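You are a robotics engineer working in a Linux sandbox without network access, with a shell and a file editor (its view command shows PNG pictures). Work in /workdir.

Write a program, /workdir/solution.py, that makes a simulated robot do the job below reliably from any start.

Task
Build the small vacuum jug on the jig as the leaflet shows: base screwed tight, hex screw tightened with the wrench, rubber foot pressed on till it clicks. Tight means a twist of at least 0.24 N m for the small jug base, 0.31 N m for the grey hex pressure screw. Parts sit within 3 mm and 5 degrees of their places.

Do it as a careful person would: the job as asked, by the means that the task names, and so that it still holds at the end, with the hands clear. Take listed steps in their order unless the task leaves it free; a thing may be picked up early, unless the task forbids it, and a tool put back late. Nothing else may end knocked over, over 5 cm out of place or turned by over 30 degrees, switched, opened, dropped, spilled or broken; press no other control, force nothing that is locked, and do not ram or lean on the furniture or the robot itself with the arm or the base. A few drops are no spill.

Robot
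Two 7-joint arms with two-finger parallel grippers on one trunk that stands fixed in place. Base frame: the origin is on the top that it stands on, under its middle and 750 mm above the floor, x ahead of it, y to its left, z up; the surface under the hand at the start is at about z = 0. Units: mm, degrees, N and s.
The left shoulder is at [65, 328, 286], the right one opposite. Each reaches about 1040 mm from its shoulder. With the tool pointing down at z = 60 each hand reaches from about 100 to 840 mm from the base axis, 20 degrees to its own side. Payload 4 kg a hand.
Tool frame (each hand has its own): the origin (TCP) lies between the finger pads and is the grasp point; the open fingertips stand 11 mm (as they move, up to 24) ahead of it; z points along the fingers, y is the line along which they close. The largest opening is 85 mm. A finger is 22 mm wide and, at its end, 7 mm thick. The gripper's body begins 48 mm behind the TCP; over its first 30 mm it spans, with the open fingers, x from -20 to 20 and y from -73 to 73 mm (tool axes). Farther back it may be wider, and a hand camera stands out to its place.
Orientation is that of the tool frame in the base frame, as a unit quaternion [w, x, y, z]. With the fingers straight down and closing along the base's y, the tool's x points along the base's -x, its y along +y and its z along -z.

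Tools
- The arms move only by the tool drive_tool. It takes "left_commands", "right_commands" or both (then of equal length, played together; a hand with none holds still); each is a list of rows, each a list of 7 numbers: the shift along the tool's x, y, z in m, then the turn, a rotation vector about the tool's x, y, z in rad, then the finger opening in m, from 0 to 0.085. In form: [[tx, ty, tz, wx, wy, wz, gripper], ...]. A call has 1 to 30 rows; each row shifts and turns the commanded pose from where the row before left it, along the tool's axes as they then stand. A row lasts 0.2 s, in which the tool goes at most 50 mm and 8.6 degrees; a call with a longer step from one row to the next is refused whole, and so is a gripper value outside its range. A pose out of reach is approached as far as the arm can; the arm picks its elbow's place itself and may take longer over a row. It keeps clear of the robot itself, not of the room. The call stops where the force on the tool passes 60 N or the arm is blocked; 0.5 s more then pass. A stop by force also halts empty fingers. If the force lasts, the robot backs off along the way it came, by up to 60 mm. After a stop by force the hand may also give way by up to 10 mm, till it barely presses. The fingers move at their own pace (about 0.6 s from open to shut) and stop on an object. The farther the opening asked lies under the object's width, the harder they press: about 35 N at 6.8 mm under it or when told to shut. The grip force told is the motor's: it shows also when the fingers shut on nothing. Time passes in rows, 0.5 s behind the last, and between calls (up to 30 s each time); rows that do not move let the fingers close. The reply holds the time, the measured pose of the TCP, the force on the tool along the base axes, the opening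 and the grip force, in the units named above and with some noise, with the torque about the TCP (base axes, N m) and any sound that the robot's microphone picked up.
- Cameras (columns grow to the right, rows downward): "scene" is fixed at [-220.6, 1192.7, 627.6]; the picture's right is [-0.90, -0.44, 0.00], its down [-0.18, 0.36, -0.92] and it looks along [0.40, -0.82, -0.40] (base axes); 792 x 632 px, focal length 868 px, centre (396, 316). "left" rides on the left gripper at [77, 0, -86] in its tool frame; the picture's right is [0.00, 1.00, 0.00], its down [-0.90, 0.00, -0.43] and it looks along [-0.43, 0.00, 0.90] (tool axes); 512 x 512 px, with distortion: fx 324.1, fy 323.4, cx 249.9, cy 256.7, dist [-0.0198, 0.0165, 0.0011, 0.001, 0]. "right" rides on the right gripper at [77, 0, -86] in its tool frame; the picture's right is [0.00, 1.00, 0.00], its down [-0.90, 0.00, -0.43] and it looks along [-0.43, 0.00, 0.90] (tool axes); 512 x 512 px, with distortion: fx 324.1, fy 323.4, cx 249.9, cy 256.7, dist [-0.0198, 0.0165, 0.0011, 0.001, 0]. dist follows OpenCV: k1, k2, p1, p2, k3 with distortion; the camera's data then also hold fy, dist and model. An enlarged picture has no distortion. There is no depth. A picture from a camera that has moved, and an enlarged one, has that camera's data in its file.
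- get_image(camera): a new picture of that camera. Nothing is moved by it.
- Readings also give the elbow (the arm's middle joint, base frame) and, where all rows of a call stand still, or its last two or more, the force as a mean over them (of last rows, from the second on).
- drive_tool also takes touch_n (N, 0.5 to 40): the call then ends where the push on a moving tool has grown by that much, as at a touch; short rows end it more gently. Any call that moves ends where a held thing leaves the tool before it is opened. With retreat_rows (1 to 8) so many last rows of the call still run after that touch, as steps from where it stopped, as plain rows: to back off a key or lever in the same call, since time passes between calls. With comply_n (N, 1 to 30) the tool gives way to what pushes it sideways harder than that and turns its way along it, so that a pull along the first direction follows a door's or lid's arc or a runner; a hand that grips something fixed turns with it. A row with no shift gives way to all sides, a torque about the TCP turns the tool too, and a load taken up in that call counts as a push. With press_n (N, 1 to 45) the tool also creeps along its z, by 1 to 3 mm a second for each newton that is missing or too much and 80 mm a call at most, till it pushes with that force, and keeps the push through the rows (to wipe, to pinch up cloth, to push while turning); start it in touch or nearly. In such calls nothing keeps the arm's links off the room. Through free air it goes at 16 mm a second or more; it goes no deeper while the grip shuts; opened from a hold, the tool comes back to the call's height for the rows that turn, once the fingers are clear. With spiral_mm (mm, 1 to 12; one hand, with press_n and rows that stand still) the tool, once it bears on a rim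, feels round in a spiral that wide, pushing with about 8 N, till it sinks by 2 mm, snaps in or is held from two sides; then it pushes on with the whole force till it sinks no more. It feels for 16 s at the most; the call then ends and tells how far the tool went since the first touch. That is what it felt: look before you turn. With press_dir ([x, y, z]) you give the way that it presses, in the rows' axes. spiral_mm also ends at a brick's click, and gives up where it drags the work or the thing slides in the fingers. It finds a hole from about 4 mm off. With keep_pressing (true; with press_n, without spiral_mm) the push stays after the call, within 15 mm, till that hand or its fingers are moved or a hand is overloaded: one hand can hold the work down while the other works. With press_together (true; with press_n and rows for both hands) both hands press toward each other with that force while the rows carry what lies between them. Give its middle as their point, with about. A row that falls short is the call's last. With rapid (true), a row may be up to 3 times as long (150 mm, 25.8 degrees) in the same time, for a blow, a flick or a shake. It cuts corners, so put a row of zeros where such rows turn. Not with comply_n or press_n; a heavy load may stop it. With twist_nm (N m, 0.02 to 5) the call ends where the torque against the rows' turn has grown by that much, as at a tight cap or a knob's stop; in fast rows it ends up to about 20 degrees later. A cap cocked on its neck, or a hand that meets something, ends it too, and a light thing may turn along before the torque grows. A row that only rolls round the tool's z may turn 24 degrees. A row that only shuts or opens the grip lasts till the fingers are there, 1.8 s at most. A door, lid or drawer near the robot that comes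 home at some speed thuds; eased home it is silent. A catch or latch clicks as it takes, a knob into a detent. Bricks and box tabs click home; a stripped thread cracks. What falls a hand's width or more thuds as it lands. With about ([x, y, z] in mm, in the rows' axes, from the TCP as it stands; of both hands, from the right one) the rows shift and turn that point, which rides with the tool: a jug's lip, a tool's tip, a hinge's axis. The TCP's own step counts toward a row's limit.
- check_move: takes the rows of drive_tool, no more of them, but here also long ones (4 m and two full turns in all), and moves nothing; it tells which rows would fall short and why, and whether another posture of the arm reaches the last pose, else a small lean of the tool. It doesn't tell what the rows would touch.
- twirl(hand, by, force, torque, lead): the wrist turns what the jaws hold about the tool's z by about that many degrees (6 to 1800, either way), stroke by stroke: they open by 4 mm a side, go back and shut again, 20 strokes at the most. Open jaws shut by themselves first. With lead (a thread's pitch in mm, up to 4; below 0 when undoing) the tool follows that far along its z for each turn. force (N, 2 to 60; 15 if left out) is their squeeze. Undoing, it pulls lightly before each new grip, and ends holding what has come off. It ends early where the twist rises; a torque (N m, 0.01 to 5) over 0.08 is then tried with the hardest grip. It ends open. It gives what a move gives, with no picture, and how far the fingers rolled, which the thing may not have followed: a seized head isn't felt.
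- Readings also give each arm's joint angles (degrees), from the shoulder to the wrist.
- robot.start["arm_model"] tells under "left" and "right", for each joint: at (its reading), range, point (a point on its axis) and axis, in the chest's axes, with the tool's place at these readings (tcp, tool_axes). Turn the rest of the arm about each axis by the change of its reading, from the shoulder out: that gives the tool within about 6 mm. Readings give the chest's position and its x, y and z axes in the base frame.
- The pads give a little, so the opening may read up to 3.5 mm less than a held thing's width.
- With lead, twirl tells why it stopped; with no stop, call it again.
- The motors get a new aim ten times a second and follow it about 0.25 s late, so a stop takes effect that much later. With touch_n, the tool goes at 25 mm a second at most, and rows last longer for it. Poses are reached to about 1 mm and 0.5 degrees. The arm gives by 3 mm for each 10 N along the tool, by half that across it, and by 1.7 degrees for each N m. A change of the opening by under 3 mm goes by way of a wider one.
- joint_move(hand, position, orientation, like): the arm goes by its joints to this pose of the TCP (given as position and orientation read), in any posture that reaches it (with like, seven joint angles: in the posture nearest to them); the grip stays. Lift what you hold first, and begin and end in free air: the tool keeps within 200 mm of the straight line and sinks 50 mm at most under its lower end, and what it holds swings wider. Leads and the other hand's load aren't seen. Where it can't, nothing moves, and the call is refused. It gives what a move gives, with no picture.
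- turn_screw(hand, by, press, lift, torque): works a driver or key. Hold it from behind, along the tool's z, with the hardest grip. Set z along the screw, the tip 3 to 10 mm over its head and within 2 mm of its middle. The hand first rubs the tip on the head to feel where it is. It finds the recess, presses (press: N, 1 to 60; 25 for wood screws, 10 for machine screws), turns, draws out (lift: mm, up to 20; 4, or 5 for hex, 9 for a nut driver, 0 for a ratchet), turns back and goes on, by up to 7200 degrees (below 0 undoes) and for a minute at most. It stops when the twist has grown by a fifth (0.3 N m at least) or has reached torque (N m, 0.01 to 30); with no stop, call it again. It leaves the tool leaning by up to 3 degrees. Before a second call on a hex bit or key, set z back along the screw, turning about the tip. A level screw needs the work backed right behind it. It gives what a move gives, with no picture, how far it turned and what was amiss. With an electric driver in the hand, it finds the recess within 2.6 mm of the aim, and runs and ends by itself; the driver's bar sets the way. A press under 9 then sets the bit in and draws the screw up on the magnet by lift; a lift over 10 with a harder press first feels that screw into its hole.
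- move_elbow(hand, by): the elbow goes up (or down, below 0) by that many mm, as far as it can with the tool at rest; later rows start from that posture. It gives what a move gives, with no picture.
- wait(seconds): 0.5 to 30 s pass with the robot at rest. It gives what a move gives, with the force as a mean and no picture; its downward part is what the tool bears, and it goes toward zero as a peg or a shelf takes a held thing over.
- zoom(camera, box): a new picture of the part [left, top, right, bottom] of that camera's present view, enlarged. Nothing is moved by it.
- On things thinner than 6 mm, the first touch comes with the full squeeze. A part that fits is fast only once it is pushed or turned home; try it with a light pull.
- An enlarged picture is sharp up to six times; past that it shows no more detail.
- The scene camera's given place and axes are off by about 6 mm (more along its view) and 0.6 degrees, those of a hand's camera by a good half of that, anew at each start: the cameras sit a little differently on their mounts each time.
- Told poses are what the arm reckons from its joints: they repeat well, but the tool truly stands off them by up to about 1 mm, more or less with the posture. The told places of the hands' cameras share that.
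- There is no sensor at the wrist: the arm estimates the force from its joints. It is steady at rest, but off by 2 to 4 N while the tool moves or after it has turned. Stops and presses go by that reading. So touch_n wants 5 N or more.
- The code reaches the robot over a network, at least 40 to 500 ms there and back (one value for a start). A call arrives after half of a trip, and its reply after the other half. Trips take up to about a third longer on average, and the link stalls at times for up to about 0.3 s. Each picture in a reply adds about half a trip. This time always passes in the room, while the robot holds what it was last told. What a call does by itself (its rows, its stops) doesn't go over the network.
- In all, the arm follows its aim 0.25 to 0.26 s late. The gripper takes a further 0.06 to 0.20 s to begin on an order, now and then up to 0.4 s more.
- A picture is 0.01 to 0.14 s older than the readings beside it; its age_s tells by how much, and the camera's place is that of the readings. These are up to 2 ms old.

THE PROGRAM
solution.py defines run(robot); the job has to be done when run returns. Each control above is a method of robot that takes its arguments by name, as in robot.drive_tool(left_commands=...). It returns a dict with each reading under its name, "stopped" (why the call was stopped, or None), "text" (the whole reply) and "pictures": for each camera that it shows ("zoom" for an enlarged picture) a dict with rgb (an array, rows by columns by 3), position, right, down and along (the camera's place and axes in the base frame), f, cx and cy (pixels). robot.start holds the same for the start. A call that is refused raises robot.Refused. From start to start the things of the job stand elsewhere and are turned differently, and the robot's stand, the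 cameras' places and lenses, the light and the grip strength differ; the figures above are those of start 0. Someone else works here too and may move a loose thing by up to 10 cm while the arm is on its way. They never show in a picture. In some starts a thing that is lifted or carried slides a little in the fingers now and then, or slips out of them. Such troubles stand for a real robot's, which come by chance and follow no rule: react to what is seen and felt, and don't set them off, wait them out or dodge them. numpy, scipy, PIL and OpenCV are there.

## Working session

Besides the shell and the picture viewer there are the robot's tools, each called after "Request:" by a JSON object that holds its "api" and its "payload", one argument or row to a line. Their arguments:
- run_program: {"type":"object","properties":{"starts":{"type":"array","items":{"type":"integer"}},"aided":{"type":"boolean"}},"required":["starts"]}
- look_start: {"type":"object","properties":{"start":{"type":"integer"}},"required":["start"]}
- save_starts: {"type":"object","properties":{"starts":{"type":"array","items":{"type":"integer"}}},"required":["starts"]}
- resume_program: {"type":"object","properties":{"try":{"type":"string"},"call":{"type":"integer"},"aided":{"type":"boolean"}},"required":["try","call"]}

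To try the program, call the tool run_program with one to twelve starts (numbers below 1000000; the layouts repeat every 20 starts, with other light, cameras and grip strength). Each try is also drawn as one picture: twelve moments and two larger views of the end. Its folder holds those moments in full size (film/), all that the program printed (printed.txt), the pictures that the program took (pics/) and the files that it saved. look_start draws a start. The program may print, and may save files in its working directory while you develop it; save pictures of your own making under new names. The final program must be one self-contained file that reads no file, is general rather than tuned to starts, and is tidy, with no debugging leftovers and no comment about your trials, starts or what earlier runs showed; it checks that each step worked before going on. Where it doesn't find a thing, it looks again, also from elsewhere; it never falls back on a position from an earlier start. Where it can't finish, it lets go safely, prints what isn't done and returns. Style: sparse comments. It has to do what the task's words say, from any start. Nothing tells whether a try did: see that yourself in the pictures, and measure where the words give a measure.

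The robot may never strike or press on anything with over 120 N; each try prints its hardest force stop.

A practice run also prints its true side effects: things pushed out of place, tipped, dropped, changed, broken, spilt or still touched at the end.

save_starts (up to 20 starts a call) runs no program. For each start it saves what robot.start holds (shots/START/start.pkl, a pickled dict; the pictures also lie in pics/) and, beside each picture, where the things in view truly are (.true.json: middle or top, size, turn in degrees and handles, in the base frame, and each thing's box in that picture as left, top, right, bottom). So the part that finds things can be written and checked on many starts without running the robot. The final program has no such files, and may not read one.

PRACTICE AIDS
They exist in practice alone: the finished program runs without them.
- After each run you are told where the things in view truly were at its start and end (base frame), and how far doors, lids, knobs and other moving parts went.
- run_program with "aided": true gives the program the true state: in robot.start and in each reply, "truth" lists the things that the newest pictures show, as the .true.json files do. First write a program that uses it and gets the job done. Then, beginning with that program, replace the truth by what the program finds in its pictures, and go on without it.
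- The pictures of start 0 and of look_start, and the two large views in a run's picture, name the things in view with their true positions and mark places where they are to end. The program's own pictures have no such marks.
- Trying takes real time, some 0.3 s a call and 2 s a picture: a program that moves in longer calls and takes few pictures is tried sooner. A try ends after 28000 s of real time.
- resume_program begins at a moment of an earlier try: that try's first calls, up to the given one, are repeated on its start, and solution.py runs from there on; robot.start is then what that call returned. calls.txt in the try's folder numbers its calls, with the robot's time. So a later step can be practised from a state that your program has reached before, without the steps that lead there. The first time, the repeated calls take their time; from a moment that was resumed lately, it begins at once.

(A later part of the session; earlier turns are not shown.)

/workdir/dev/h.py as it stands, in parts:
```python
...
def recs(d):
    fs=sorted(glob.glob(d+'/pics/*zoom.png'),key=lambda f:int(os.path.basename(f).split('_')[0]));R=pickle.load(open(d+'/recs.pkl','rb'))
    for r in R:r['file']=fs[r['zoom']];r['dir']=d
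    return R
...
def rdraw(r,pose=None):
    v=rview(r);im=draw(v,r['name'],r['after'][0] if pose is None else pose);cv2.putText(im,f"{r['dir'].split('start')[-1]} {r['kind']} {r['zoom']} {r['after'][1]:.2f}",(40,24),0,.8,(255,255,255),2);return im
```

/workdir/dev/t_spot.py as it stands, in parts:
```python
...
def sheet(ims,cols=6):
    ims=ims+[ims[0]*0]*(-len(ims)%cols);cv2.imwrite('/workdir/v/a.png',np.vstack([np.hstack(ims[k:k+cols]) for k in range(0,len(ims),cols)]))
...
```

View /workdir/v/a.png

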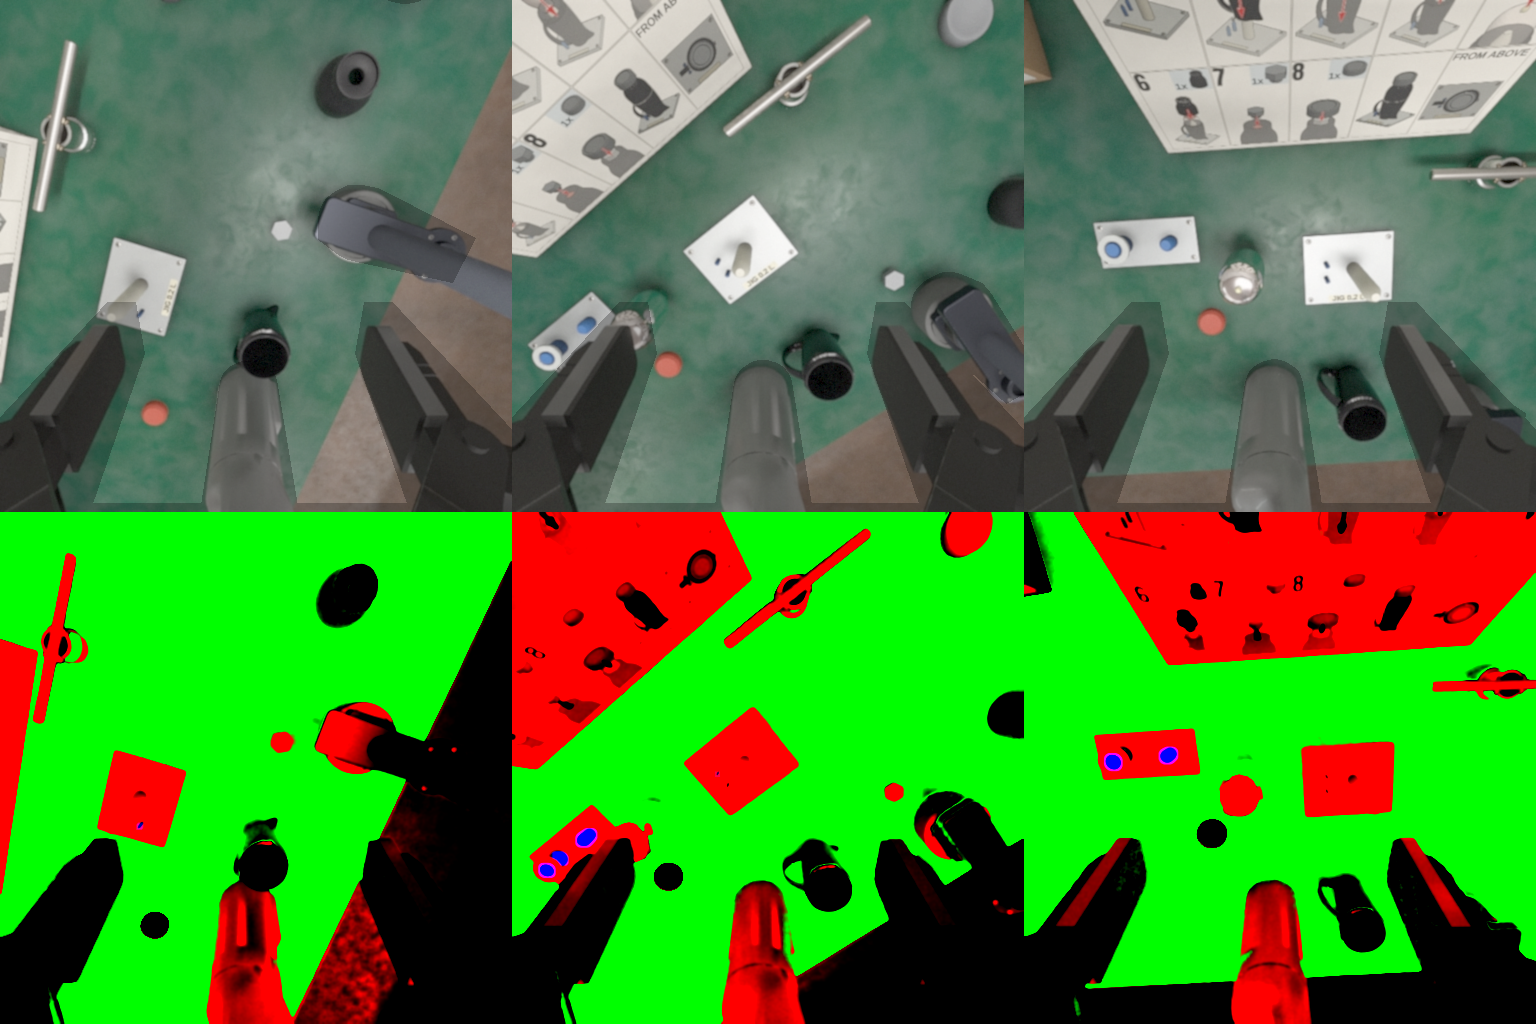

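```bash
cd /workdir && grep -v "spot .* inf\|jig " runs/026_start40/log.txt | cut -c1-210 | head -120
```

```text
[46 117s]   plan shell 1.0 left pick [-19.4 260.5  94.8  46.3   0.0] place [-35.7 326.4 104.8 -44.2   0.0] [325.0 139.5  10.0] y0.0 t0
[48 136s]  sight shell True 0.31 [307.0 243.5   0.0] y-245.0 t0 d [1.3 0.2 0.0 8.2] Tshe[295, 240, 53] y17 t0 z0 z# 16
[48 136s]   plan shell 1.1 left pick [-19.3 261.7  94.8  44.3   0.0] place [-35.7 326.4 104.8 -54.2   0.0] [325.0 139.5  10.0] y0.0 t0
[51 139s]  sight shell True 0.34 [306.8 243.2   0.0] y-246.0 t0 d [-0.2 -0.3  0.0 -1.0] Tshe[295, 240, 53] y17 t0 z0 z# 17
[54 147s]  took shell op 70.8 [  8  14 -12 135   5  32 -49] Tshe[295, 240, 78] y16 t0 z24
[54 147s] picked shell op 70.8 gf 32.8 [  8  14 -12 135   5  32 -49]
[57 153s] inhand shell [324.8 140.2 153.8] y-0.4 t0 [34, 34, 12, 12, 12] used [-1.3 -0.6 -0.0  0.1  1.6] Tshe[327, 152, 207] y-98 t1 z154 z# 18
[62 166s]   ! ['r4: touch'] [324.3, 139.2, 125.2] F [-0.4, 0.3, -0.5] Mz -0.01 op 70.8 Tshe[326, 151, 83] y-99 t0 z30
[65 170s]   ! ['r4: touch'] [325.3, 140.2, 125.5] F [0.4, 0.0, 1.2] Mz 0.06 op 70.8 Tshe[326, 152, 84] y-99 t1 z30
[68 174s]   ! ['r4: touch'] [324.9, 141.3, 126.3] F [0.5, -1.4, 0.5] Mz -0.12 op 70.8 Tshe[326, 153, 84] y-99 t1 z30
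[71 178s]   ! ['r5: touch'] [325.4, 139.8, 125.7] F [-0.9, -0.4, -0.4] Mz 0.08 op 70.8 Tshe[327, 151, 84] y-100 t1 z30
[74 182s]   ! ['r5: touch'] [324.1, 140.2, 125.6] F [0.2, -0.4, 0.8] Mz 0.02 op 70.8 Tshe[326, 152, 84] y-99 t0 z31
[77 186s]   ! ['r5: touch'] [325.7, 139.7, 125.6] F [-0.4, 0.1, 0.6] Mz -0.14 op 70.8 Tshe[327, 152, 84] y-100 t0 z30
[80 191s]   ! ['r5: touch'] [323.9, 140.8, 125.8] F [2.4, 1.2, -1.1] Mz 0.07 op 70.8 Tshe[326, 152, 84] y-100 t1 z30
[83 195s]   ! ['r5: touch'] [325.1, 140.8, 125.9] F [0.1, -0.6, 1.1] Mz 0.01 op 70.8 Tshe[326, 152, 84] y-100 t1 z30
[86 199s]   ! ['r5: touch'] [326.5, 140.3, 125.8] F [0.3, 0.5, 0.9] Mz 0.11 op 70.8 Tshe[328, 152, 84] y-100 t0 z31
[89 204s]   ! ['r5: touch'] [324.7, 140.6, 125.7] F [-0.2, -0.2, 1.0] Mz -0.01 op 70.8 Tshe[326, 152, 84] y-100 t1 z30
[90 205s] lowered shell False [-0.3  0.1 25.8] Tshe[326, 152, 89] y-100 t1 z35
[93 208s] inhand shell [326.2 139.6 153.9] y0.1 t0 [35, 36, 13, 12, 13] used [-1.7  0.3  0.0  0.7 -0.1] Tshe[327, 152, 207] y-100 t1 z153 z# 19
[98 221s]   ! ['r4: touch'] [324.1, 138.9, 125.0] F [0.4, 0.4, 0.0] Mz -0.04 op 70.8 Tshe[326, 151, 83] y-100 t0 z30
[101 225s]   ! ['r5: touch'] [324.9, 140.3, 125.8] F [1.3, -1.7, 0.6] Mz -0.02 op 70.8 Tshe[326, 152, 84] y-100 t0 z31
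[104 229s]   ! ['r5: touch'] [325.0, 140.1, 125.5] F [-0.5, 0.1, 0.7] Mz -0.04 op 70.8 Tshe[327, 152, 84] y-100 t0 z31
[107 233s]   ! ['r4: touch'] [326.1, 140.6, 126.0] F [0.0, -0.2, 0.3] Mz 0.01 op 70.8 Tshe[328, 153, 84] y-100 t0 z31
[110 237s]   ! ['r5: touch'] [325.5, 140.2, 125.8] F [-0.5, -0.5, 0.0] Mz 0.15 op 70.8 Tshe[327, 152, 84] y-100 t1 z30
[113 242s]   ! ['r5: touch'] [325.4, 140.7, 125.8] F [-0.4, 0.4, 0.8] Mz -0.03 op 70.8 Tshe[327, 153, 84] y-100 t0 z31
[116 246s]   ! ['r4: touch'] [324.6, 141.1, 125.8] F [-0.2, -0.2, 0.8] Mz 0.03 op 70.8 Tshe[326, 153, 84] y-100 t1 z30
[119 250s]   ! ['r4: touch'] [325.9, 141.2, 126.4] F [-0.1, -0.2, 0.3] Mz -0.07 op 70.8 Tshe[327, 153, 84] y-100 t0 z31
[122 254s]   ! ['r5: touch'] [325.4, 141.2, 126.0] F [0.2, 0.4, 0.2] Mz 0.04 op 70.8 Tshe[327, 152, 84] y-100 t1 z30
[125 258s]   ! ['r5: touch'] [326.3, 141.3, 126.2] F [-0.2, -0.2, 0.8] Mz -0.02 op 70.8 Tshe[328, 153, 84] y-100 t1 z31
[126 260s] lowered shell False [ 0.5  1.0 25.8] Tshe[327, 153, 89] y-101 t1 z35
[129 271s]    ! ['r20: touch'] [304.3, 242.1, 95.5] F [-0.7, -0.5, 0.7] Mz 0.11 op 70.8 Tshe[293, 239, 53] y13 t1 z-1
[130 273s]    ! ['r4: touch'] [304.9, 242.3, 95.4] F [-0.3, -0.2, -0.5] Mz -0.05 op 70.8 Tshe[293, 239, 53] y13 t1 z0
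[132 276s]  set [306.8 243.2   0.0] y-246.0 t0 ['Tshe[294, 240, 53] y13 t0 z0']
[132 276s] freed
[139 288s]   spot shell 340 [305.4 241.4   0.0] y-256.5 t0 ['16t0', '7t83', '5t83', '5t83'] Tshe[294, 240, 53] y13 t0 z0 # 10
[145 304s]   spot shell 35 [305.2 241.8   0.0] y-256.2 t0 ['13t0', '2t83', '2t83', '2t83'] Tshe[294, 240, 53] y13 t0 z0 # 11
[145 304s]   plan shell 1.0 left pick [-19.8 260.6  94.8  43.6   0.0] place [-35.7 326.4 104.8 -44.2   0.0] [325.0 139.5  10.0] y0.0 t0
[148 317s]  sight shell True 0.34 [306.2 241.9   0.0] y-256.6 t0 d [ 1.0  0.2  0.0 -0.4] Tshe[294, 240, 53] y13 t0 z0 z# 26
[151 325s]  took shell op 70.3 [  9  14 -13 134   6  32 -50] Tshe[294, 239, 78] y13 t0 z25
[151 325s] picked shell op 70.3 gf 38.2 [  9  14 -13 134   6  32 -50]
[154 331s] inhand shell [324.9 138.7 153.8] y0.2 t0 [34, 37, 14, 14, 12] used [-1.8  0.4 -0.0  0.2 -0.8] Tshe[324, 151, 207] y-90 t0 z153 z# 27
[159 346s]   ! ['r17: touch'] [325.1, 141.4, 105.0] F [0.7, -0.2, 0.8] Mz 0.1 op 70.3 Tshe[325, 153, 63] y-90 t1 z10
[159 346s] lowered shell True [ 0.4 -0.3  0.1] Tshe[325, 153, 63] y-90 t1 z10
[164 352s] sight shell True 0.37 [324.7 139.6  10.0] y0.1 t0 d [-0.3  0.2  0.0  0.1] Tshe[324, 152, 63] y-90 t0 z10 z# 28
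[164 352s]   plan ring 0.2 left pick [ 25.6 359.2  52.8   4.4   0.0] place [-35.7 326.4 139.3   5.8   0.0] [325.0 139.5 120.5] y-60.0 t0
[168 360s]  sight ring True 0.50 [385.2 485.8  34.0] y0.0 t0 d [1.3 0.4 0.0 0.0] Trin[385, 486, 37] y-90 t0 z34 z# 29
[171 366s]  took ring op 42.7 [-19  28   9 121  -7  31   3] Trin[385, 486, 62] y-90 t0 z59
[171 366s] picked ring op 42.7 gf 33.0 [-19  28   9 121  -7  31   3]
[175 373s] inhand ring [325.2 139.3 157.1] y-60.1 t0 [56, 57, 45, 20, 5] used [-0.3  0.7 -0.0 -0.8  0.0] Trin[325, 139, 161] y-142 t1 z158 z# 30
[179 382s] lowered ring True [ 0.8 -0.3  0.8] Trin[326, 140, 125] y-142 t1 z122
[180 384s] ! ['heard: thud'] [325.5, 140.0, 140.4] F [0.0, -1.2, 0.3] Mz 0.03 op 55.2 
[184 388s]   plan liner 45.3 right pick [ 50.6 531.1  37.6  45.6 -30.0] place [-25.2 352.3 105.3 -34.8  60.0] [ 240.0 -240.0    0.0] y-240.0 t0
[184 388s]   plan liner 0.8 left pick [-15.8 332.2  39.1 -68.0   0.0] place [ 54.8 342.8  39.1 -24.8   0.0] [171.0 560.1  28.5] y30.0 t90
[187 424s]  sight liner True 0.19 [370.6 339.2  28.5] y-83.6 t90 d [1.8 0.2 0.0 0.1] Tlin[378, 275, 29] y-174 t90 z-9 z# 32
[190 432s]  took liner op 55.7 [  7  29 -12 126  13  26  55] Tlin[377, 275, 53] y-174 t90 z15
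[193 444s]    ! ['r20: touch'] [258.4, 610.1, 40.0] F [-0.5, 0.1, 1.8] Mz -0.15 op 55.7 Tlin[227, 592, 29] y-60 t90 z-10
[194 446s]    ! ['r4: touch'] [258.5, 610.0, 40.0] F [-0.5, -0.4, 0.1] Mz 0.03 op 55.7 Tlin[228, 592, 29] y-60 t90 z-10
[196 449s]  set [171.0 560.1  28.5] y30.0 t90 ['Tlin[224, 597, 28] y-61 t90 z-6']
[196 449s]   plan liner 13.2 left pick [ 46.2 515.3  37.1 -16.2  35.0] place [-47.8 463.0 106.1 -72.2 -55.0] [ 240.0 -240.0    0.0] y-120.0 t0
[199 481s]  sight liner True 0.33 [168.4 565.7  28.5] y29.1 t90 d [-2.6  5.6  0.0 -0.9] Tlin[224, 597, 28] y-61 t90 z-6 z# 33
[199 481s]   plan liner 13.2 left pick [ 46.4 516.3  37.1 -17.2  35.0] place [-47.8 463.0 106.1 -72.2 -55.0] [ 240.0 -240.0    0.0] y-120.0 t0
[203 516s]  sight liner True 0.33 [168.3 565.5  28.5] y29.1 t90 d [-0.1 -0.2  0.0  0.0] Tlin[224, 597, 28] y-61 t90 z-6 z# 34
[206 524s]  took liner op 56.9 [-36  50  18  92  -1  72  23] Tlin[225, 597, 53] y-62 t90 z19
[207 528s]    ! ['left hand out of reach, approached as far as the arm can: row 9 (row 9: joint 6 at its end (1 is at the shoulder); short by 23.0 mm and 0.0 degrees)'] [261.2, 618.4, 377.9] F [0.1, -1.5, -2.0]
[208 529s]     ! ['left hand out of reach, approached as far as the arm can: row 1 (row 1: joint 6 at its end (1 is at the shoulder); short by 30.0 mm and 5.0 degrees)'] [264.2, 617.4, 380.5] F [-0.7, -1.5, -2.
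[210 542s]     ! ['left hand out of reach, approached as far as the arm can: row 3 (row 3: joint 4 at its end (1 is at the shoulder); short by 22.0 mm and 5.0 degrees)'] [273.3, 194.7, 125.3] F [1.7, -0.2, -2.3
[210 542s]   EXC reach  Blocked('the left hand did not get where it was sent')
[210 542s]  EXC set_down  Blocked('the left hand did not get where it was sent')
[210 542s] EXC pick ('liner',) Blocked('the left hand did not get where it was sent')
[213 554s]    ! ['r21: touch'] [261.1, 618.0, 37.6] F [0.3, -0.8, -0.2] Mz -0.05 op 56.9 Tlin[225, 597, 28] y-61 t90 z-6
[214 556s]    ! ['r4: touch'] [261.1, 618.1, 37.6] F [-0.2, -0.3, 0.5] Mz -0.01 op 56.9 Tlin[225, 597, 28] y-61 t90 z-6
[216 559s]  set [168.3 565.5  28.5] y29.1 t90 ['Tlin[225, 597, 28] y-61 t90 z-6']
[216 559s] freed
[223 571s]   spot liner 340 [166.8 563.6  28.5] y29.2 t90 ['13t90', '13t90', '13t90', '13t90'] Tlin[225, 597, 28] y-61 t90 z-6 # 12
[229 584s]   spot liner 35 [167.0 563.8  28.5] y29.0 t90 ['19t90', '19t90', '19t90', '10t90'] Tlin[225, 597, 28] y-61 t90 z-6 # 13
[229 584s]   plan liner 13.2 left pick [ 46.3 513.8  37.1 -17.3  35.0] place [-47.8 463.0 106.1 -72.2 -55.0] [ 240.0 -240.0    0.0] y-120.0 t0
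[231 620s]  sight liner True 0.31 [168.4 564.6  28.5] y29.1 t90 d [1.4 0.8 0.0 0.1] Tlin[225, 597, 28] y-61 t90 z-6 z# 41
[234 628s]  took liner op 56.9 [-78  67 -60  91  48  94 -26] Tlin[225, 596, 53] y-61 t90 z19
[235 632s]    ! ['left hand out of reach, approached as far as the arm can: row 9 (row 9: joint 6 at its end (1 is at the shoulder); short by 22.0 mm and 0.0 degrees)'] [261.1, 616.2, 378.3] F [1.2, -0.9, -0.8]
[236 634s]     ! ['left hand out of reach, approached as far as the arm can: row 1 (row 1: joint 6 at its end (1 is at the shoulder); short by 27.0 mm and 4.0 degrees)'] [264.3, 616.0, 382.2] F [0.4, 0.1, -1.6]
[238 647s]     ! ['left hand out of reach, approached as far as the arm can: row 3 (row 3: joint 4 at its end (1 is at the shoulder); short by 22.0 mm and 5.0 degrees)'] [274.0, 193.4, 127.6] F [2.4, 0.6, -1.2]
[238 647s]   EXC reach  Blocked('the left hand did not get where it was sent')
[238 647s]  EXC set_down  Blocked('the left hand did not get where it was sent')
[238 647s] EXC pick ('liner',) Blocked('the left hand did not get where it was sent')
[241 659s]    ! ['r21: touch'] [260.4, 617.0, 38.6] F [-0.8, -0.5, 0.6] Mz 0.0 op 56.9 Tlin[224, 597, 28] y-63 t90 z-5
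[242 660s]    ! ['r4: touch'] [260.7, 617.2, 38.1] F [-1.4, 0.0, 0.5] Mz 0.06 op 56.9 Tlin[224, 597, 28] y-61 t90 z-5
[244 664s]  set [168.4 564.6  28.5] y29.1 t90 ['Tlin[222, 602, 29] y119 t90 z0']
[244 664s] freed
[251 676s]   spot liner 340 [271.8 629.4  28.5] y-151.0 t90 ['15t90', '15t90', '15t90', '12t90'] Tlin[222, 602, 29] y119 t90 z0 # 14
[257 689s]   spot liner 35 [291.6 639.3  28.5] y-151.3 t90 ['21t90', '20t90', '20t90', '13t90'] Tlin[222, 602, 29] y119 t90 z0 # 15
[257 689s]   plan liner None
[257 689s]   plan liner 1.2 left pick [ 61.2 298.3  39.1 -32.4   0.0] place [ 59.4 313.7  39.1 -59.4   0.0] [319.7 600.0  28.5] y-180.0 t90
[259 724s]  sight liner True 0.26 [293.4 640.9  28.5] y-151.1 t90 d [1.8 1.6 0.0 0.1] Tlin[222, 602, 29] y119 t90 z0 z# 48
[262 732s]  took liner op 56.9 [-110   69  -90  130   74   77  -47] Tlin[222, 602, 53] y115 t90 z24
[265 741s]    ! ['r20: touch'] [220.7, 601.2, 38.8] F [0.0, -2.0, 1.1] Mz 0.05 op 56.9 Tlin[239, 601, 29] y90 t90 z0
[266 743s]    ! ['r4: touch'] [220.3, 601.2, 38.8] F [0.1, -0.5, 0.2] Mz -0.01 op 56.9 Tlin[239, 601, 29] y90 t90 z0
[268 746s]  set [319.7 600.0  28.5] y-180.0 t90 ['Tlin[239, 607, 28] y90 t90 z-6']
[268 746s]   plan liner 14.5 left pick [ 90.1 270.0  37.6 -90.1 -30.0] place [ -8.6 344.0 105.3  38.6  60.0] [160.0 140.0   0.0] y-150.0 t0
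[271 781s]  sight liner True 0.21 [319.3 606.4  28.5] y-180.0 t90 d [-0.4  6.4  0.0  0.0] Tlin[239, 607, 28] y90 t90 z-6 z# 49
[271 781s]   plan liner 14.5 left pick [ 90.2 276.3  37.6 -90.2 -30.0] place [ -8.6 344.0 105.3  38.6  60.0] [160.0 140.0   0.0] y-150.0 t0
[274 815s]  sight liner True 0.23 [319.5 606.1  28.5] y-180.0 t90 d [ 0.2 -0.3  0.0  0.0] Tlin[239, 607, 28] y90 t90 z-6 z# 50
[277 823s]  took liner op 56.9 [-133  100 -108  137   85   80   -3] Tlin[240, 605, 53] y90 t90 z18
[282 837s]   inhand liner [160.3 140.5  45.2] y-150.1 t0 [17, 9, 9, 9, 12, 12, 14, 11, 23, 24, 20, 17, 10, 7, 9, 9, 10, 11, 7] used [ 7.8  0.9 -6.2 -5.2 -0.0] Tlin[160, 140, 125] y45 t180 z59 z# 51
[286 847s]   ! ['heard: thud'] [165.3, 144.8, 100.6] F [0.2, -0.2, -0.9] Mz -0.07 op 69.1 
[287 849s]  set [160.0 140.0   0.0] y-150.0 t0 ['Tlin[69, 113, 29] y108 t90 z-10']
[287 849s]   plan liner 2.3 right pick [ 78.0 480.5 109.5  -3.0   0.0] place [ 60.8 538.7 138.6   4.3   0.0] [322.7 140.3  29.0] y-159.8 t0
[294 872s]  sight liner False 0.02 [163.4 142.9   0.0] y-150.0 t0 d [3.4 2.9 0.0 0.0] Tlin[69, 113, 29] y108 t90 z-10 z# 52
[304 897s]   spot liner 340 [ 6.8 89.5 28.5] y16.5 t90 ['13t90', '13t90', '13t90', '9t90'] Tlin[69, 113, 29] y108 t90 z-10 # 16
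[312 913s]   spot liner 35 [ 6.8 91.7 28.5] y18.1 t90 ['18t90', '18t90', '18t90', '13t90'] Tlin[69, 113, 29] y108 t90 z-10 # 17
[312 913s]   plan liner 13.9 right pick [ 67.0 553.8  37.1 -48.9  35.0] place [ 46.4 335.3 106.1  73.6 -55.0] [160.0 140.0   0.0] y-240.0 t0
[316 958s]  sight liner True 0.23 [ 5.2 92.9 28.5] y17.8 t90 d [-1.6  1.3  0.0 -0.3] Tlin[69, 113, 29] y108 t90 z-10 z# 59
[319 966s]  took liner op 55.7 [ 50  58 -32  82  -2  66 -54] Tlin[69, 113, 53] y108 t90 z15
[320 968s]    SLIDE liner [ 0.9  0.3  2.6 -5.0] tool [106.3 125.1 265.8]
[323 977s]   inhand liner [159.6 141.4  44.6] y-240.3 t0 [6, 9, 9, 8, 9, 9, 10, 10, 14, 16, 27, 32, 28, 28, 28, 30, 20, 19, 18] used [-17.1  -1.7  -0.9   8.7   0.1] Tlin[157, 145, 110] y-86 t8 z39 z# 60
[325 984s]    ! ['r17: touch'] [165.1, 132.3, 107.4] F [-0.2, -0.5, -1.8] Mz 0.02 op 55.7 Tlin[162, 139, 66] y-86 t0 z0
[326 986s]    ! ['r4: touch'] [165.8, 132.4, 107.3] F [0.1, 0.5, 0.9] Mz 0.09 op 55.7 Tlin[163, 139, 66] y-86 t0 z0
[328 989s]  set [160.0 140.0   0.0] y-240.0 t0 ['Tlin[163, 139, 66] y-86 t0 z0']
[328 989s]   plan liner 2.3 right pick [ 78.0 480.5 109.5  -3.0   0.0] place [ 60.8 538.7 138.6  -5.7   0.0] [322.7 140.3  29.0] y-259.8 t0
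[331 996s]  sight liner True 0.30 [160.9 139.5   0.0] y-240.0 t0 d [ 0.9 -0.5  0.0  0.0] Tlin[163, 139, 66] y-86 t0 z0 z# 61
[334 1005s]  took liner op 56.4 [ 61  37 -26  94  19  54 -20] Tlin[161, 140, 90] y-86 t0 z24
```

```bash
cd /workdir && grep -n "" runs/026_start38/log.txt | sed -n '/stroke screw/,$p' | cut -c1-230 | head -90
```

```text
89:[307 666s] stroke screw 0.03 [-0.22, -0.2, -0.21, -0.24, -0.25, -0.23] Tscr[225, 139, 181] y71 t0 z170 
90:[307 666s]   plan wrench 1.7 right pick [ 35.0 359.0  54.4  73.0   0.0] place [ 70.7 497.5 229.9   0.2   0.0] [224.6 139.5 175.5] y70.9 t0
91:[313 688s]  sight wrench True 0.28 [ 353.3 -123.8    0.0] y-252.0 t0 d [-0.7  0.4  0.0  0.0] Twre[354, -123, 36] y-72 t0 z0 z# 44
92:[316 695s]  took wrench op 38.0 [ 16  30 -25 121  22  33  51] Twre[352, -125, 36] y-72 t0 z0
93:[316 695s] picked wrench op 38.0 gf 0.0 [ 16  30 -25 121  22  33  51]
94:[319 701s] inhand wrench [261.4  90.8 221.5] y70.8 t0 [23, 22, 18, 15, 27] used [ 2.3 -1.1 -0.0 -0.7  3.3] Twre[261, 90, 231] y-109 t0 z195 z# 45
95:[320 701s] sight screw True 0.43 [224.7 138.7 169.3] y-109.2 t0 d [-0.3  0.6  0.0 -0.1] Tscr[225, 139, 181] y71 t0 z170 z# 46
96:[323 706s]   ! ['r3: touch'] [226.3, 139.8, 272.9] F [-0.3, 2.0, -3.5] Mz 0.07 op 35.9 Twre[226, 139, 227] y-112 t0 z191
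97:[326 710s]   ! ['r4: touch'] [226.2, 140.6, 272.6] F [1.8, 0.7, -3.6] Mz -0.01 op 35.9 Twre[225, 140, 227] y-112 t2 z188
98:[329 713s]   ! ['r3: touch'] [226.8, 140.6, 271.9] F [0.1, 1.7, -3.6] Mz 0.05 op 35.9 Twre[226, 140, 226] y-112 t1 z188
99:[332 717s]   ! ['r3: touch'] [226.7, 140.9, 271.5] F [-2.0, -1.2, -5.5] Mz -0.05 op 35.9 Twre[226, 140, 226] y-112 t2 z187
100:[335 721s]   ! ['r6: touch'] [227.4, 140.8, 257.2] F [-0.5, 2.1, -3.5] Mz -0.03 op 35.9 Twre[227, 140, 212] y-112 t1 z173
101:[338 725s]   ! ['r3: touch'] [227.7, 140.4, 257.3] F [-2.7, 0.1, -0.1] Mz 0.09 op 35.9 Twre[227, 140, 212] y-112 t2 z173
102:[341 728s]   ! ['r3: touch'] [225.6, 139.6, 257.0] F [-0.7, 0.4, 0.5] Mz 0.01 op 35.9 Twre[225, 139, 211] y-112 t1 z175
103:[344 732s]   ! ['r3: touch'] [226.8, 139.2, 256.9] F [0.0, -0.8, -3.5] Mz -0.02 op 35.9 Twre[226, 139, 211] y-112 t0 z175
104:[347 736s]   ! ['r3: touch'] [226.1, 139.1, 257.1] F [0.6, 1.3, -1.6] Mz 0.12 op 35.9 Twre[225, 139, 212] y-112 t1 z174
105:[350 739s]   ! ['r3: touch'] [225.0, 139.8, 257.2] F [-0.2, -1.5, -3.0] Mz -0.09 op 35.9 Twre[224, 139, 212] y-112 t1 z175
106:[351 741s] lowered wrench False [-1.7 -0.5 32.0] Twre[224, 139, 217] y-112 t1 z180
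107:[354 743s] inhand wrench [257.8  88.2 221.1] y70.9 t0 [24, 21, 22, 16, 18] used [ 0.7 -0.4 -0.0  0.0 -0.0] Twre[259, 89, 231] y-112 t0 z194 z# 47
108:[355 743s] sight screw True 0.44 [224.2 138.7 169.3] y-112.3 t0 d [-0.5  0.0  0.0 -3.1] Tscr[225, 139, 181] y68 t0 z170 z# 48
109:[358 748s]   ! ['r3: touch'] [226.4, 140.1, 272.0] F [-0.4, -0.4, -1.8] Mz 0.14 op 35.9 Twre[226, 140, 226] y-115 t1 z189
110:[361 752s]   ! ['r3: touch'] [227.5, 140.0, 272.7] F [0.1, -0.1, 0.6] Mz 0.0 op 35.9 Twre[227, 139, 227] y-115 t1 z190
111:[364 755s]   ! ['r4: touch'] [225.9, 139.7, 271.6] F [0.9, 2.0, -5.1] Mz 0.11 op 35.9 Twre[225, 139, 226] y-115 t1 z189
112:[367 759s]   ! ['r3: touch'] [227.1, 140.2, 273.0] F [0.8, 0.3, -2.8] Mz 0.0 op 35.9 Twre[227, 140, 227] y-115 t1 z191
113:[370 762s]   ! ['r3: touch'] [226.0, 140.0, 271.8] F [0.3, -2.8, -1.7] Mz -0.01 op 35.9 Twre[225, 140, 226] y-115 t1 z189
114:[373 766s]   ! ['r3: touch'] [227.0, 139.6, 272.8] F [1.1, 0.1, -3.0] Mz 0.08 op 35.9 Twre[227, 139, 227] y-116 t0 z191
115:[376 770s]   ! ['r3: touch'] [226.2, 141.1, 271.9] F [-0.1, -0.2, -3.1] Mz -0.11 op 35.9 Twre[225, 140, 226] y-115 t1 z189
116:[379 773s]   ! ['r3: touch'] [226.6, 140.1, 271.7] F [0.1, 0.7, -2.0] Mz 0.09 op 35.9 Twre[226, 140, 226] y-115 t1 z189
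117:[382 776s]   ! ['r3: touch'] [227.0, 139.8, 273.0] F [-0.5, -1.0, -3.9] Mz -0.02 op 35.9 Twre[227, 139, 228] y-116 t1 z190
118:[385 780s]   ! ['r4: touch'] [226.7, 139.6, 271.3] F [0.8, 0.3, -4.3] Mz -0.08 op 35.9 Twre[226, 139, 226] y-115 t1 z188
119:[386 782s] lowered wrench False [ 0.1 -1.8 45.9] Twre[226, 138, 231] y-115 t1 z194
120:[388 789s]    ! ['r9: touch'] [354.7, -120.7, 81.2] F [-1.0, -1.0, -3.0] Mz 0.04 op 35.9 Twre[354, -121, 36] y-75 t0 z-1
121:[389 790s]    ! ['r4: touch'] [354.7, -120.6, 81.2] F [-0.6, -1.2, -2.3] Mz 0.05 op 35.9 Twre[354, -121, 36] y-75 t0 z0
122:[391 793s]  set [ 353.3 -123.8    0.0] y-252.0 t0 ['Twre[354, -121, 36] y-75 t0 z0']
123:[391 793s] freed
124:[400 807s]   spot wrench 340 [ 354.1 -122.4    0.0] y-254.6 t0 ['25t0', '9t0', '8t0', '7t150'] Twre[354, -121, 36] y-75 t0 z0 # 11
125:[406 824s]   spot wrench 35 [ 353.9 -122.3    0.0] y-254.9 t0 ['24t0', '11t0', '10t0', '9t0'] Twre[354, -121, 36] y-75 t0 z0 # 12
126:[406 824s]   plan wrench 1.6 right pick [ 35.2 359.9  54.4  69.8   0.0] place [ 70.7 497.5 229.9  -3.0   0.0] [224.6 139.5 175.5] y67.7 t0
127:[408 832s]  sight wrench True 0.30 [ 353.8 -121.6    0.0] y-255.1 t0 d [-0.1  0.7  0.0 -0.2] Twre[354, -121, 36] y-75 t0 z0 z# 55
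128:[411 839s]  took wrench op 35.9 [ 17  30 -24 120  22  33  48] Twre[354, -122, 60] y-75 t0 z24
129:[411 839s] picked wrench op 35.9 gf 26.0 [ 17  30 -24 120  22  33  48]
130:[412 841s]  SLIDE wrench [  0.7  66.6 234.1  95.0] tool [ 354.0 -121.4  274.1]
131:[412 841s]  ! ['heard: thud'] [354.0, -121.4, 274.1] F [-0.9, 2.1, -1.1] Mz -0.18 op 26.5 Twre[419, -102, 21] y-48 t95 z-12
132:[412 841s] EXC drive  Lost('a part slipped out of the fingers')
133:[414 844s] freed
134:[421 856s]   spot wrench 340 [ 390.6 -125.1   23.7] y-48.7 t95 ['18t95', '18t95', '18t95', '11t95'] Twre[418, -101, 21] y-48 t95 z-5 # 13
135:[428 872s]   spot wrench 35 [ 390.3 -125.5   23.7] y-48.4 t95 ['18t95', '18t95', '17t95', '9t95'] Twre[418, -101, 21] y-48 t95 z-5 # 14
136:[428 872s]   plan wrench None
137:[428 872s]   plan wrench 0.4 right pick [ 32.2 406.2  33.9   9.4   0.0] place [ 45.4 313.4  33.9  44.6   0.0] [ 280.0 -124.8   23.7] y0.0 t95
138:[430 902s]  sight wrench True 0.30 [ 390.5 -125.4   23.7] y-48.3 t95 d [0.1 0.1 0.0 0.1] Twre[418, -101, 21] y-48 t95 z-5 z# 62
139:[433 910s]  took wrench op 42.4 [ 19  36 -18 113  19  34  -8] Twre[418, -102, 44] y-48 t95 z19
140:[436 919s]    ! ['r18: touch'] [281.0, -107.7, 38.2] F [1.1, 0.9, -3.9] Mz -0.08 op 42.4 Twre[281, -88, 22] y0 t98 z-6
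141:[437 921s]    ! ['r4: touch'] [281.1, -107.8, 38.1] F [-1.8, 1.1, -2.2] Mz -0.03 op 42.4 Twre[281, -88, 22] y0 t98 z-6
142:[439 924s]  set [ 280.0 -124.8   23.7] y0.0 t95 ['Twre[281, -89, 20] y0 t95 z-4']
143:[439 924s]   plan wrench 16.8 right pick [ 61.6 463.2  31.8  28.4  35.0] place [  4.6 360.4  23.9 115.4 -60.0] [280.0 -60.0   0.0] y-150.0 t0
144:[442 932s]  sight wrench True 0.18 [ 279.7 -125.7   23.7] y-0.3 t95 d [-0.3 -1.0  0.0 -0.3] Twre[281, -89, 20] y0 t95 z-4 z# 63
145:[445 939s]  took wrench op 42.4 [ 43  50 -29 102  35  72  -2] Twre[280, -90, 43] y0 t99 z15
146:[449 951s]   inhand wrench [279.9 -60.0  44.2] y-150.0 t0 [35, 14, 13, 7, 8, 20, 18, 22, 25, 40, 24, 23, 22, 9, 11, 9, 11, 11, 14] used [-2.3 -0.8 -0.0 -2.5 -0.4] Twre[279, -58, 81] y29 t5 z44 z# 64
147:[451 956s]    ! ['r11: touch'] [287.7, -71.4, 35.9] F [-0.7, 1.1, -3.4] Mz 0.02 op 42.4 Twre[281, -60, 48] y30 t3 z11
148:[452 960s]    ! ['r16: touch'] [288.5, -72.4, 23.9] F [-1.0, -1.4, -3.8] Mz -0.16 op 42.4 Twre[282, -62, 36] y30 t2 z0
149:[454 963s]  set [280.0 -60.0   0.0] y-150.0 t0 ['Twre[279, -57, 91] y29 t12 z50']
150:[454 963s]   plan wrench 1.1 right pick [ 50.8 348.3  54.4 -20.8   0.0] place [ 70.7 497.5 229.9  -3.0   0.0] [224.6 139.5 175.5] y-112.3 t0
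151:[455 966s]   MOVED wrench [-36.0  55.0 -70.0] Twre[243, -2, 21] y59 t95 z-15 tool [288.0 -72.5 111.4]
152:[458 975s]  sight wrench False 0.02 [279.2 -54.3   0.0] y-151.7 t0 d [-0.8  5.7  0.0 -1.7] Twre[243, -2, 21] y59 t95 z-15 z# 65
153:[466 987s]   spot wrench 340 [272.8 -21.8  23.7] y58.3 t95 ['10t95', '10t95', '7t150', '7t150'] Twre[243, -2, 21] y59 t95 z-15 # 15
154:[475 1014s]   spot wrench 35 [274.2 -21.4  23.7] y60.5 t95 ['7t95', '7t95', '7t95', '7t150'] Twre[243, -2, 21] y59 t95 z-15 # 16
155:[475 1014s]   plan wrench 17.5 right pick [ 84.7 410.0  31.8  65.8  35.0] place [  4.6 360.4  23.9 115.4 -60.0] [280.0 -60.0   0.0] y-150.0 t0
156:[480 1036s]  sight wrench True 0.23 [271.4 -20.6  23.7] y58.1 t95 d [-2.8  0.9  0.0 -2.4] Twre[243, -2, 21] y59 t95 z-15 z# 72
157:[483 1044s]  took wrench op 41.6 [ 65  47 -29 112  57  65  15] Twre[243, -4, 38] y63 t113 z-15
158:[484 1046s]    SLIDE wrench [ 76.3   4.4 205.4 -18.0] tool [250.5  -7.8 252.9]
159:[484 1046s]    ! ['r5: the held thing left the tool'] [250.5, -7.8, 252.9] F [-0.1, 0.9, -2.5] Mz -0.21 op 32.8 Twre[292, -28, 21] y65 t95 z-6
160:[484 1046s]   EXC drive  Lost('a part slipped out of the fingers')
161:[484 1046s]  EXC set_down  Lost('a part slipped out of the fingers')
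162:[484 1046s] EXC pick ('wrench',) Lost('a part slipped out of the fingers')
163:[486 1049s] freed
164:[492 1060s]   spot wrench 340 [324.3 -43.6  23.7] y64.9 t95 ['20t95', '20t95', '14t95', '14t95'] Twre[292, -28, 21] y65 t95 z-6 # 17
165:[498 1076s]   spot wrench 35 [323.2 -43.4  23.7] y64.8 t95 ['17t95', '16t95', '11t95', '10t95'] Twre[292, -28, 21] y65 t95 z-6 # 18
166:[498 1076s]   plan wrench 16.9 right pick [  87.5  402.6   29.4 -112.7  -52.0] place [ 19.0 370.0  26.7 -49.0  43.0] [ 220.0 -100.0    0.0] y-120.0 t0
167:[502 1092s]  sight wrench True 0.21 [324.1 -43.3  23.7] y65.2 t95 d [0.9 0.1 0.0 0.4] Twre[292, -28, 21] y65 t95 z-6 z# 79
168:[505 1100s]  took wrench op 42.4 [  88   51    1  116   59   57 -165] Twre[295, -31, 30] y66 t126 z-11
169:[507 1108s]     SLIDE wrench [ -0.1  -1.0   7.3 -78.0] tool [233.4 -97.6 247.4]
170:[509 1110s]   inhand wrench [220.5 -99.1  44.3] y-120.0 t0 [6, 36, 34, 34, 24, 36, 44, 41, 35, 27, 19, 21, 18, 8, 17, 15, 18, 23, 28] used [ -1.0   1.4   4.5 -17.3   0.2] Twre[201, -90, 70] y59 t49 z27 z# 80
171:[510 1114s]     SLIDE wrench [ 8.1  0.4 21.1 57.0] tool [220.4 -99.7  57.9]
172:[511 1116s]    SLIDE wrench [ -3.7   1.7  -4.4 -10.0] tool [221.5 -99.8  45.3]
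173:[511 1116s]    ! ['r7: touch'] [221.5, -99.8, 45.3] F [-1.7, -0.3, -2.2] Mz -0.08 op 42.1 Twre[194, -86, 21] y62 t95 z-15
174:[512 1117s]    ! ['r3: touch'] [221.5, -99.2, 45.6] F [-1.8, 0.0, -1.6] Mz -0.13 op 42.1 Twre[194, -85, 21] y62 t95 z-15
175:[514 1121s]  set [ 220.0 -100.0    0.0] y-120.0 t0 ['Twre[197, -81, 21] y62 t95 z-15']
176:[514 1121s]   plan wrench 1.6 right pick [ 55.2 280.2  54.4   4.8   0.0] place [ 70.7 497.5 229.9  -3.0   0.0] [224.6 139.5 175.5] y-112.3 t0
177:[517 1127s]  sight wrench False 0.04 [215.3 -95.3   0.0] y-115.9 t0 d [-4.7  4.7  0.0  4.1] Twre[197, -81, 21] y62 t95 z-15 z# 81
178:[524 1138s]   spot wrench 340 [228.6 -98.1  23.7] y64.1 t95 ['11t95', '10t95', '10t95', '8t150'] Twre[197, -81, 21] y62 t95 z-15 # 19
```

```bash
cd /workdir && grep -n "" runs/026_start31/log.txt | sed -n '/plan foot/,$p' | cut -c1-230 | head -34;  grep -n -B3 -A6 "SLIDE shell" runs/026_start31/log.txt | cut -c1-200
```

```text
156:[506 942s]   plan foot 0.1 right pick [ 30.5 406.8  21.3 -15.5   0.0] place [ 45.6 379.5 195.3   9.3   0.0] [325.3 -58.7 174.0] y39.9 t0
157:[509 948s]  sight foot True 0.40 [ 412.1 -122.1    0.0] y0.0 t0 d [1.7 1.1 0.0 0.0] Tfoo[411, -124, 11] y169 t0 z0 z# 66
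158:[512 954s]  took foot op 57.6 [ -6  53 -58 112  59  52 -69] Tfoo[412, -123, 36] y169 t0 z25
159:[512 954s] picked foot op 57.6 gf 34.6 [ -6  53 -58 112  59  52 -69]
160:[513 956s]  SLIDE foot [ -0.3  -0.1 -10.5   1.0] tool [ 411.4 -122.4  248.0]
161:[516 959s] inhand foot [ 294.3 -102.9  219.7] y39.8 t0 [1, 11, 6, 8, 6] used [ 2.3 -0.2  0.6  3.7  0.0] Tfoo[294, -103, 241] y-154 t1 z229 z# 67
162:[517 959s] sight base True 0.37 [324.2 -58.6 106.0] y-32.2 t0 d [-0.7  0.7  0.0  0.0] Tbas[324, -60, 144] y67 t0 z107 z# 68
163:[521 968s]   ! ['r18: touch'] [327.2, -54.5, 192.4] F [0.9, -1.5, 1.1] Mz -0.03 op 57.2 Tfoo[326, -56, 192] y-153 t3 z179
164:[521 968s] lowered foot True [ 0.5  0.7 -2.7] Tfoo[326, -56, 192] y-153 t3 z179
165:[526 972s] sight foot False 0.01 [327.4 -58.6 174.0] y40.3 t0 d [2.1 0.1 0.0 0.0] Tfoo[327, -52, 185] y-158 t32 z154 z# 69
166:[528 975s] sight foot False 0.02 [326.2 -54.9 174.0] y40.3 t0 d [0.9 3.8 0.0 0.0] Tfoo[327, -52, 185] y-158 t32 z154 z# 70
167:[530 980s] sight foot False 0.05 [328.0 -57.5 174.0] y40.3 t0 d [2.6 1.2 0.0 0.0] Tfoo[327, -52, 185] y-158 t32 z154 z# 71
168:[530 980s] freed
169:[530 980s]   plan foot 0.1 right pick [ 45.6 379.5 195.3  -5.4   0.0] place [ 45.6 379.5 195.3  -5.7   0.0] [325.3 -58.7 174.0] y39.9 t0
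170:[533 985s]  sight foot False 0.07 [327.4 -51.2 174.0] y40.3 t0 d [2.1 7.5 0.0 0.0] Tfoo[327, -52, 185] y-158 t32 z154 z# 72
171:[535 986s]  sight foot False 0.01 [327.5 -58.0 174.0] y40.3 t0 d [2.2 0.7 0.0 0.0] Tfoo[327, -52, 185] y-158 t32 z154 z# 73
172:[537 989s]  sight foot False 0.02 [326.3 -55.3 174.0] y40.3 t0 d [0.9 3.4 0.0 0.0] Tfoo[327, -52, 185] y-158 t32 z154 z# 74
173:[539 994s]  sight foot False 0.04 [327.4 -56.0 174.0] y40.3 t0 d [2.1 2.7 0.0 0.0] Tfoo[327, -52, 185] y-158 t32 z154 z# 75
174:[546 1003s]   spot foot 340 [484.6   2.7  29.0] y10.5 t90 ['6t90', '6t90', '6t90', '6t90'] Tfoo[327, -52, 185] y-158 t32 z154 # 13
175:[557 1028s]   spot foot 35 None ['2t90', '2t90', '2t90', '2t90'] Tfoo[327, -52, 185] y-158 t32 z154 # 14
176:[565 1042s]   spot foot 35 None ['2t90', '2t90', '2t90', '2t90'] Tfoo[327, -52, 185] y-158 t32 z154 # 15
177:[572 1054s]   spot foot 35 [ 511.4 -219.9   29.0] y5.7 t90 ['8t90', '7t90', '7t90', '7t90'] Tfoo[327, -52, 185] y-158 t32 z154 # 16
178:[572 1054s]   plan foot None
179:[572 1054s]   plan foot 15.0 right pick [ 15.3 389.3  37.0  -9.6 -15.0] place [-31.0 298.6  37.0 -29.0 -15.0] [ 354.1 -549.8   29.0] y-60.0 t90
180:[574 1087s]  sight foot False 0.06 [ 517.0 -218.6   29.0] y-3.3 t90 d [ 5.6  1.3  0.0 -9.0] Tfoo[327, -52, 185] y-158 t32 z154 z# 88
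181:[581 1095s]   spot foot 340 [ 509.4 -230.0   29.0] y5.4 t90 ['10t90', '10t90', '9t90', '5t90'] Tfoo[327, -52, 185] y-158 t32 z154 # 17
182:[588 1106s]   spot foot 35 None ['6t90', '6t90', '6t90', '5t90'] Tfoo[327, -52, 185] y-158 t32 z154 # 18
183:[594 1116s]   spot foot 35 None ['3t90', '3t90', '3t90', '2t90'] Tfoo[327, -52, 185] y-158 t32 z154 # 19
184:[600 1126s]   spot foot 35 None ['2t90', '2t90', '2t90', '2t90'] Tfoo[327, -52, 185] y-158 t32 z154 # 20
185:[625 1171s]   spot foot inf [352.4 274.8  29.0] y3.1 t90 ['9t90', '7t90', '6t90', '5t90'] Tfoo[327, -52, 185] y-158 t32 z154 # 21
186:[633 1190s]   spot foot 35 None ['5t90', '5t90', '4t90', '4t90'] Tfoo[327, -52, 185] y-158 t32 z154 # 22
187:[640 1201s]   spot foot 35 None ['5t90', '5t90', '5t90', '4t90'] Tfoo[327, -52, 185] y-158 t32 z154 # 23
188:[646 1211s]   spot foot 35 None ['4t90', '4t90', '3t90', '3t90'] Tfoo[327, -52, 185] y-158 t32 z154 # 24
189:[681 1275s]   spot foot inf [ 500.5 -179.7   29.0] y4.6 t90 ['8t90', '7t90', '7t90', '7t90'] Tfoo[327, -52, 185] y-158 t32 z154 # 25
14-[55 142s]  took shell op 71.2 [ 56  38 -42 103  31  52  15] Tshe[101, 108, 77] y-13 t0 z24
15-[55 142s] picked shell op 71.2 gf 39.9 [ 56  38 -42 103  31  52  15]
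16-[58 146s] inhand shell [326.0 -58.5 153.5] y-0.0 t0 [29, 34, 18, 16, 17] used [-0.1 -0.6 -0.8 -0.1  0.2] Tshe[325, -48, 207] y-89 t0 z154 z# 17
17:[61 154s]   SLIDE shell [-0.8  1.3 41.0  0.0] tool [325.4 -58.8 146.9]
18-[61 154s]   ! ['r27: the held thing left the tool'] [325.4, -58.8, 146.9] F [0.5, 1.6, -0.6] Mz 0.06 op 62.3 Tshe[325, -49, 63] y-90 t0 z10
19-[61 154s]  EXC drive  Lost('a part slipped out of the fingers')
20-[61 154s] EXC lower  Lost('a part slipped out of the fingers')
21-[65 158s] sight shell True 0.26 [325.7 -59.8  10.0] y-0.9 t0 d [ 0.4 -1.1  0.0 -0.8] Tshe[325, -49, 63] y-90 t0 z10 z# 18
22-[65 158s]   plan ring 0.6 left pick [ -8.0 326.3  52.8  -7.0   0.0] place [-56.0 471.3 139.3   1.0   0.0] [323.5 -60.7 120.5] y-40.0 t0
23-[69 168s]  sight ring True 0.43 [384.1 285.0  34.0] y0.0 t0 d [1.0 0.5 0.0 0.0] Trin[385, 286, 37] y-90 t0 z34 z# 19
```

```bash
cd /workdir && cat > /tmp/p.py <<'E'
exec(open('/workdir/dev/t_spot.py').read())
ims=[]
for d,zs in (('40',(17,18,26)),('38',(45,)),('31',(67,69))):
    for r in recs('/workdir/runs/026_start'+d):
        if r['zoom'] in zs:ims.append(rdraw(r))
sheet(ims,3)
E
timeout 500 python3 /tmp/p.py
```

```text
(no output)
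```

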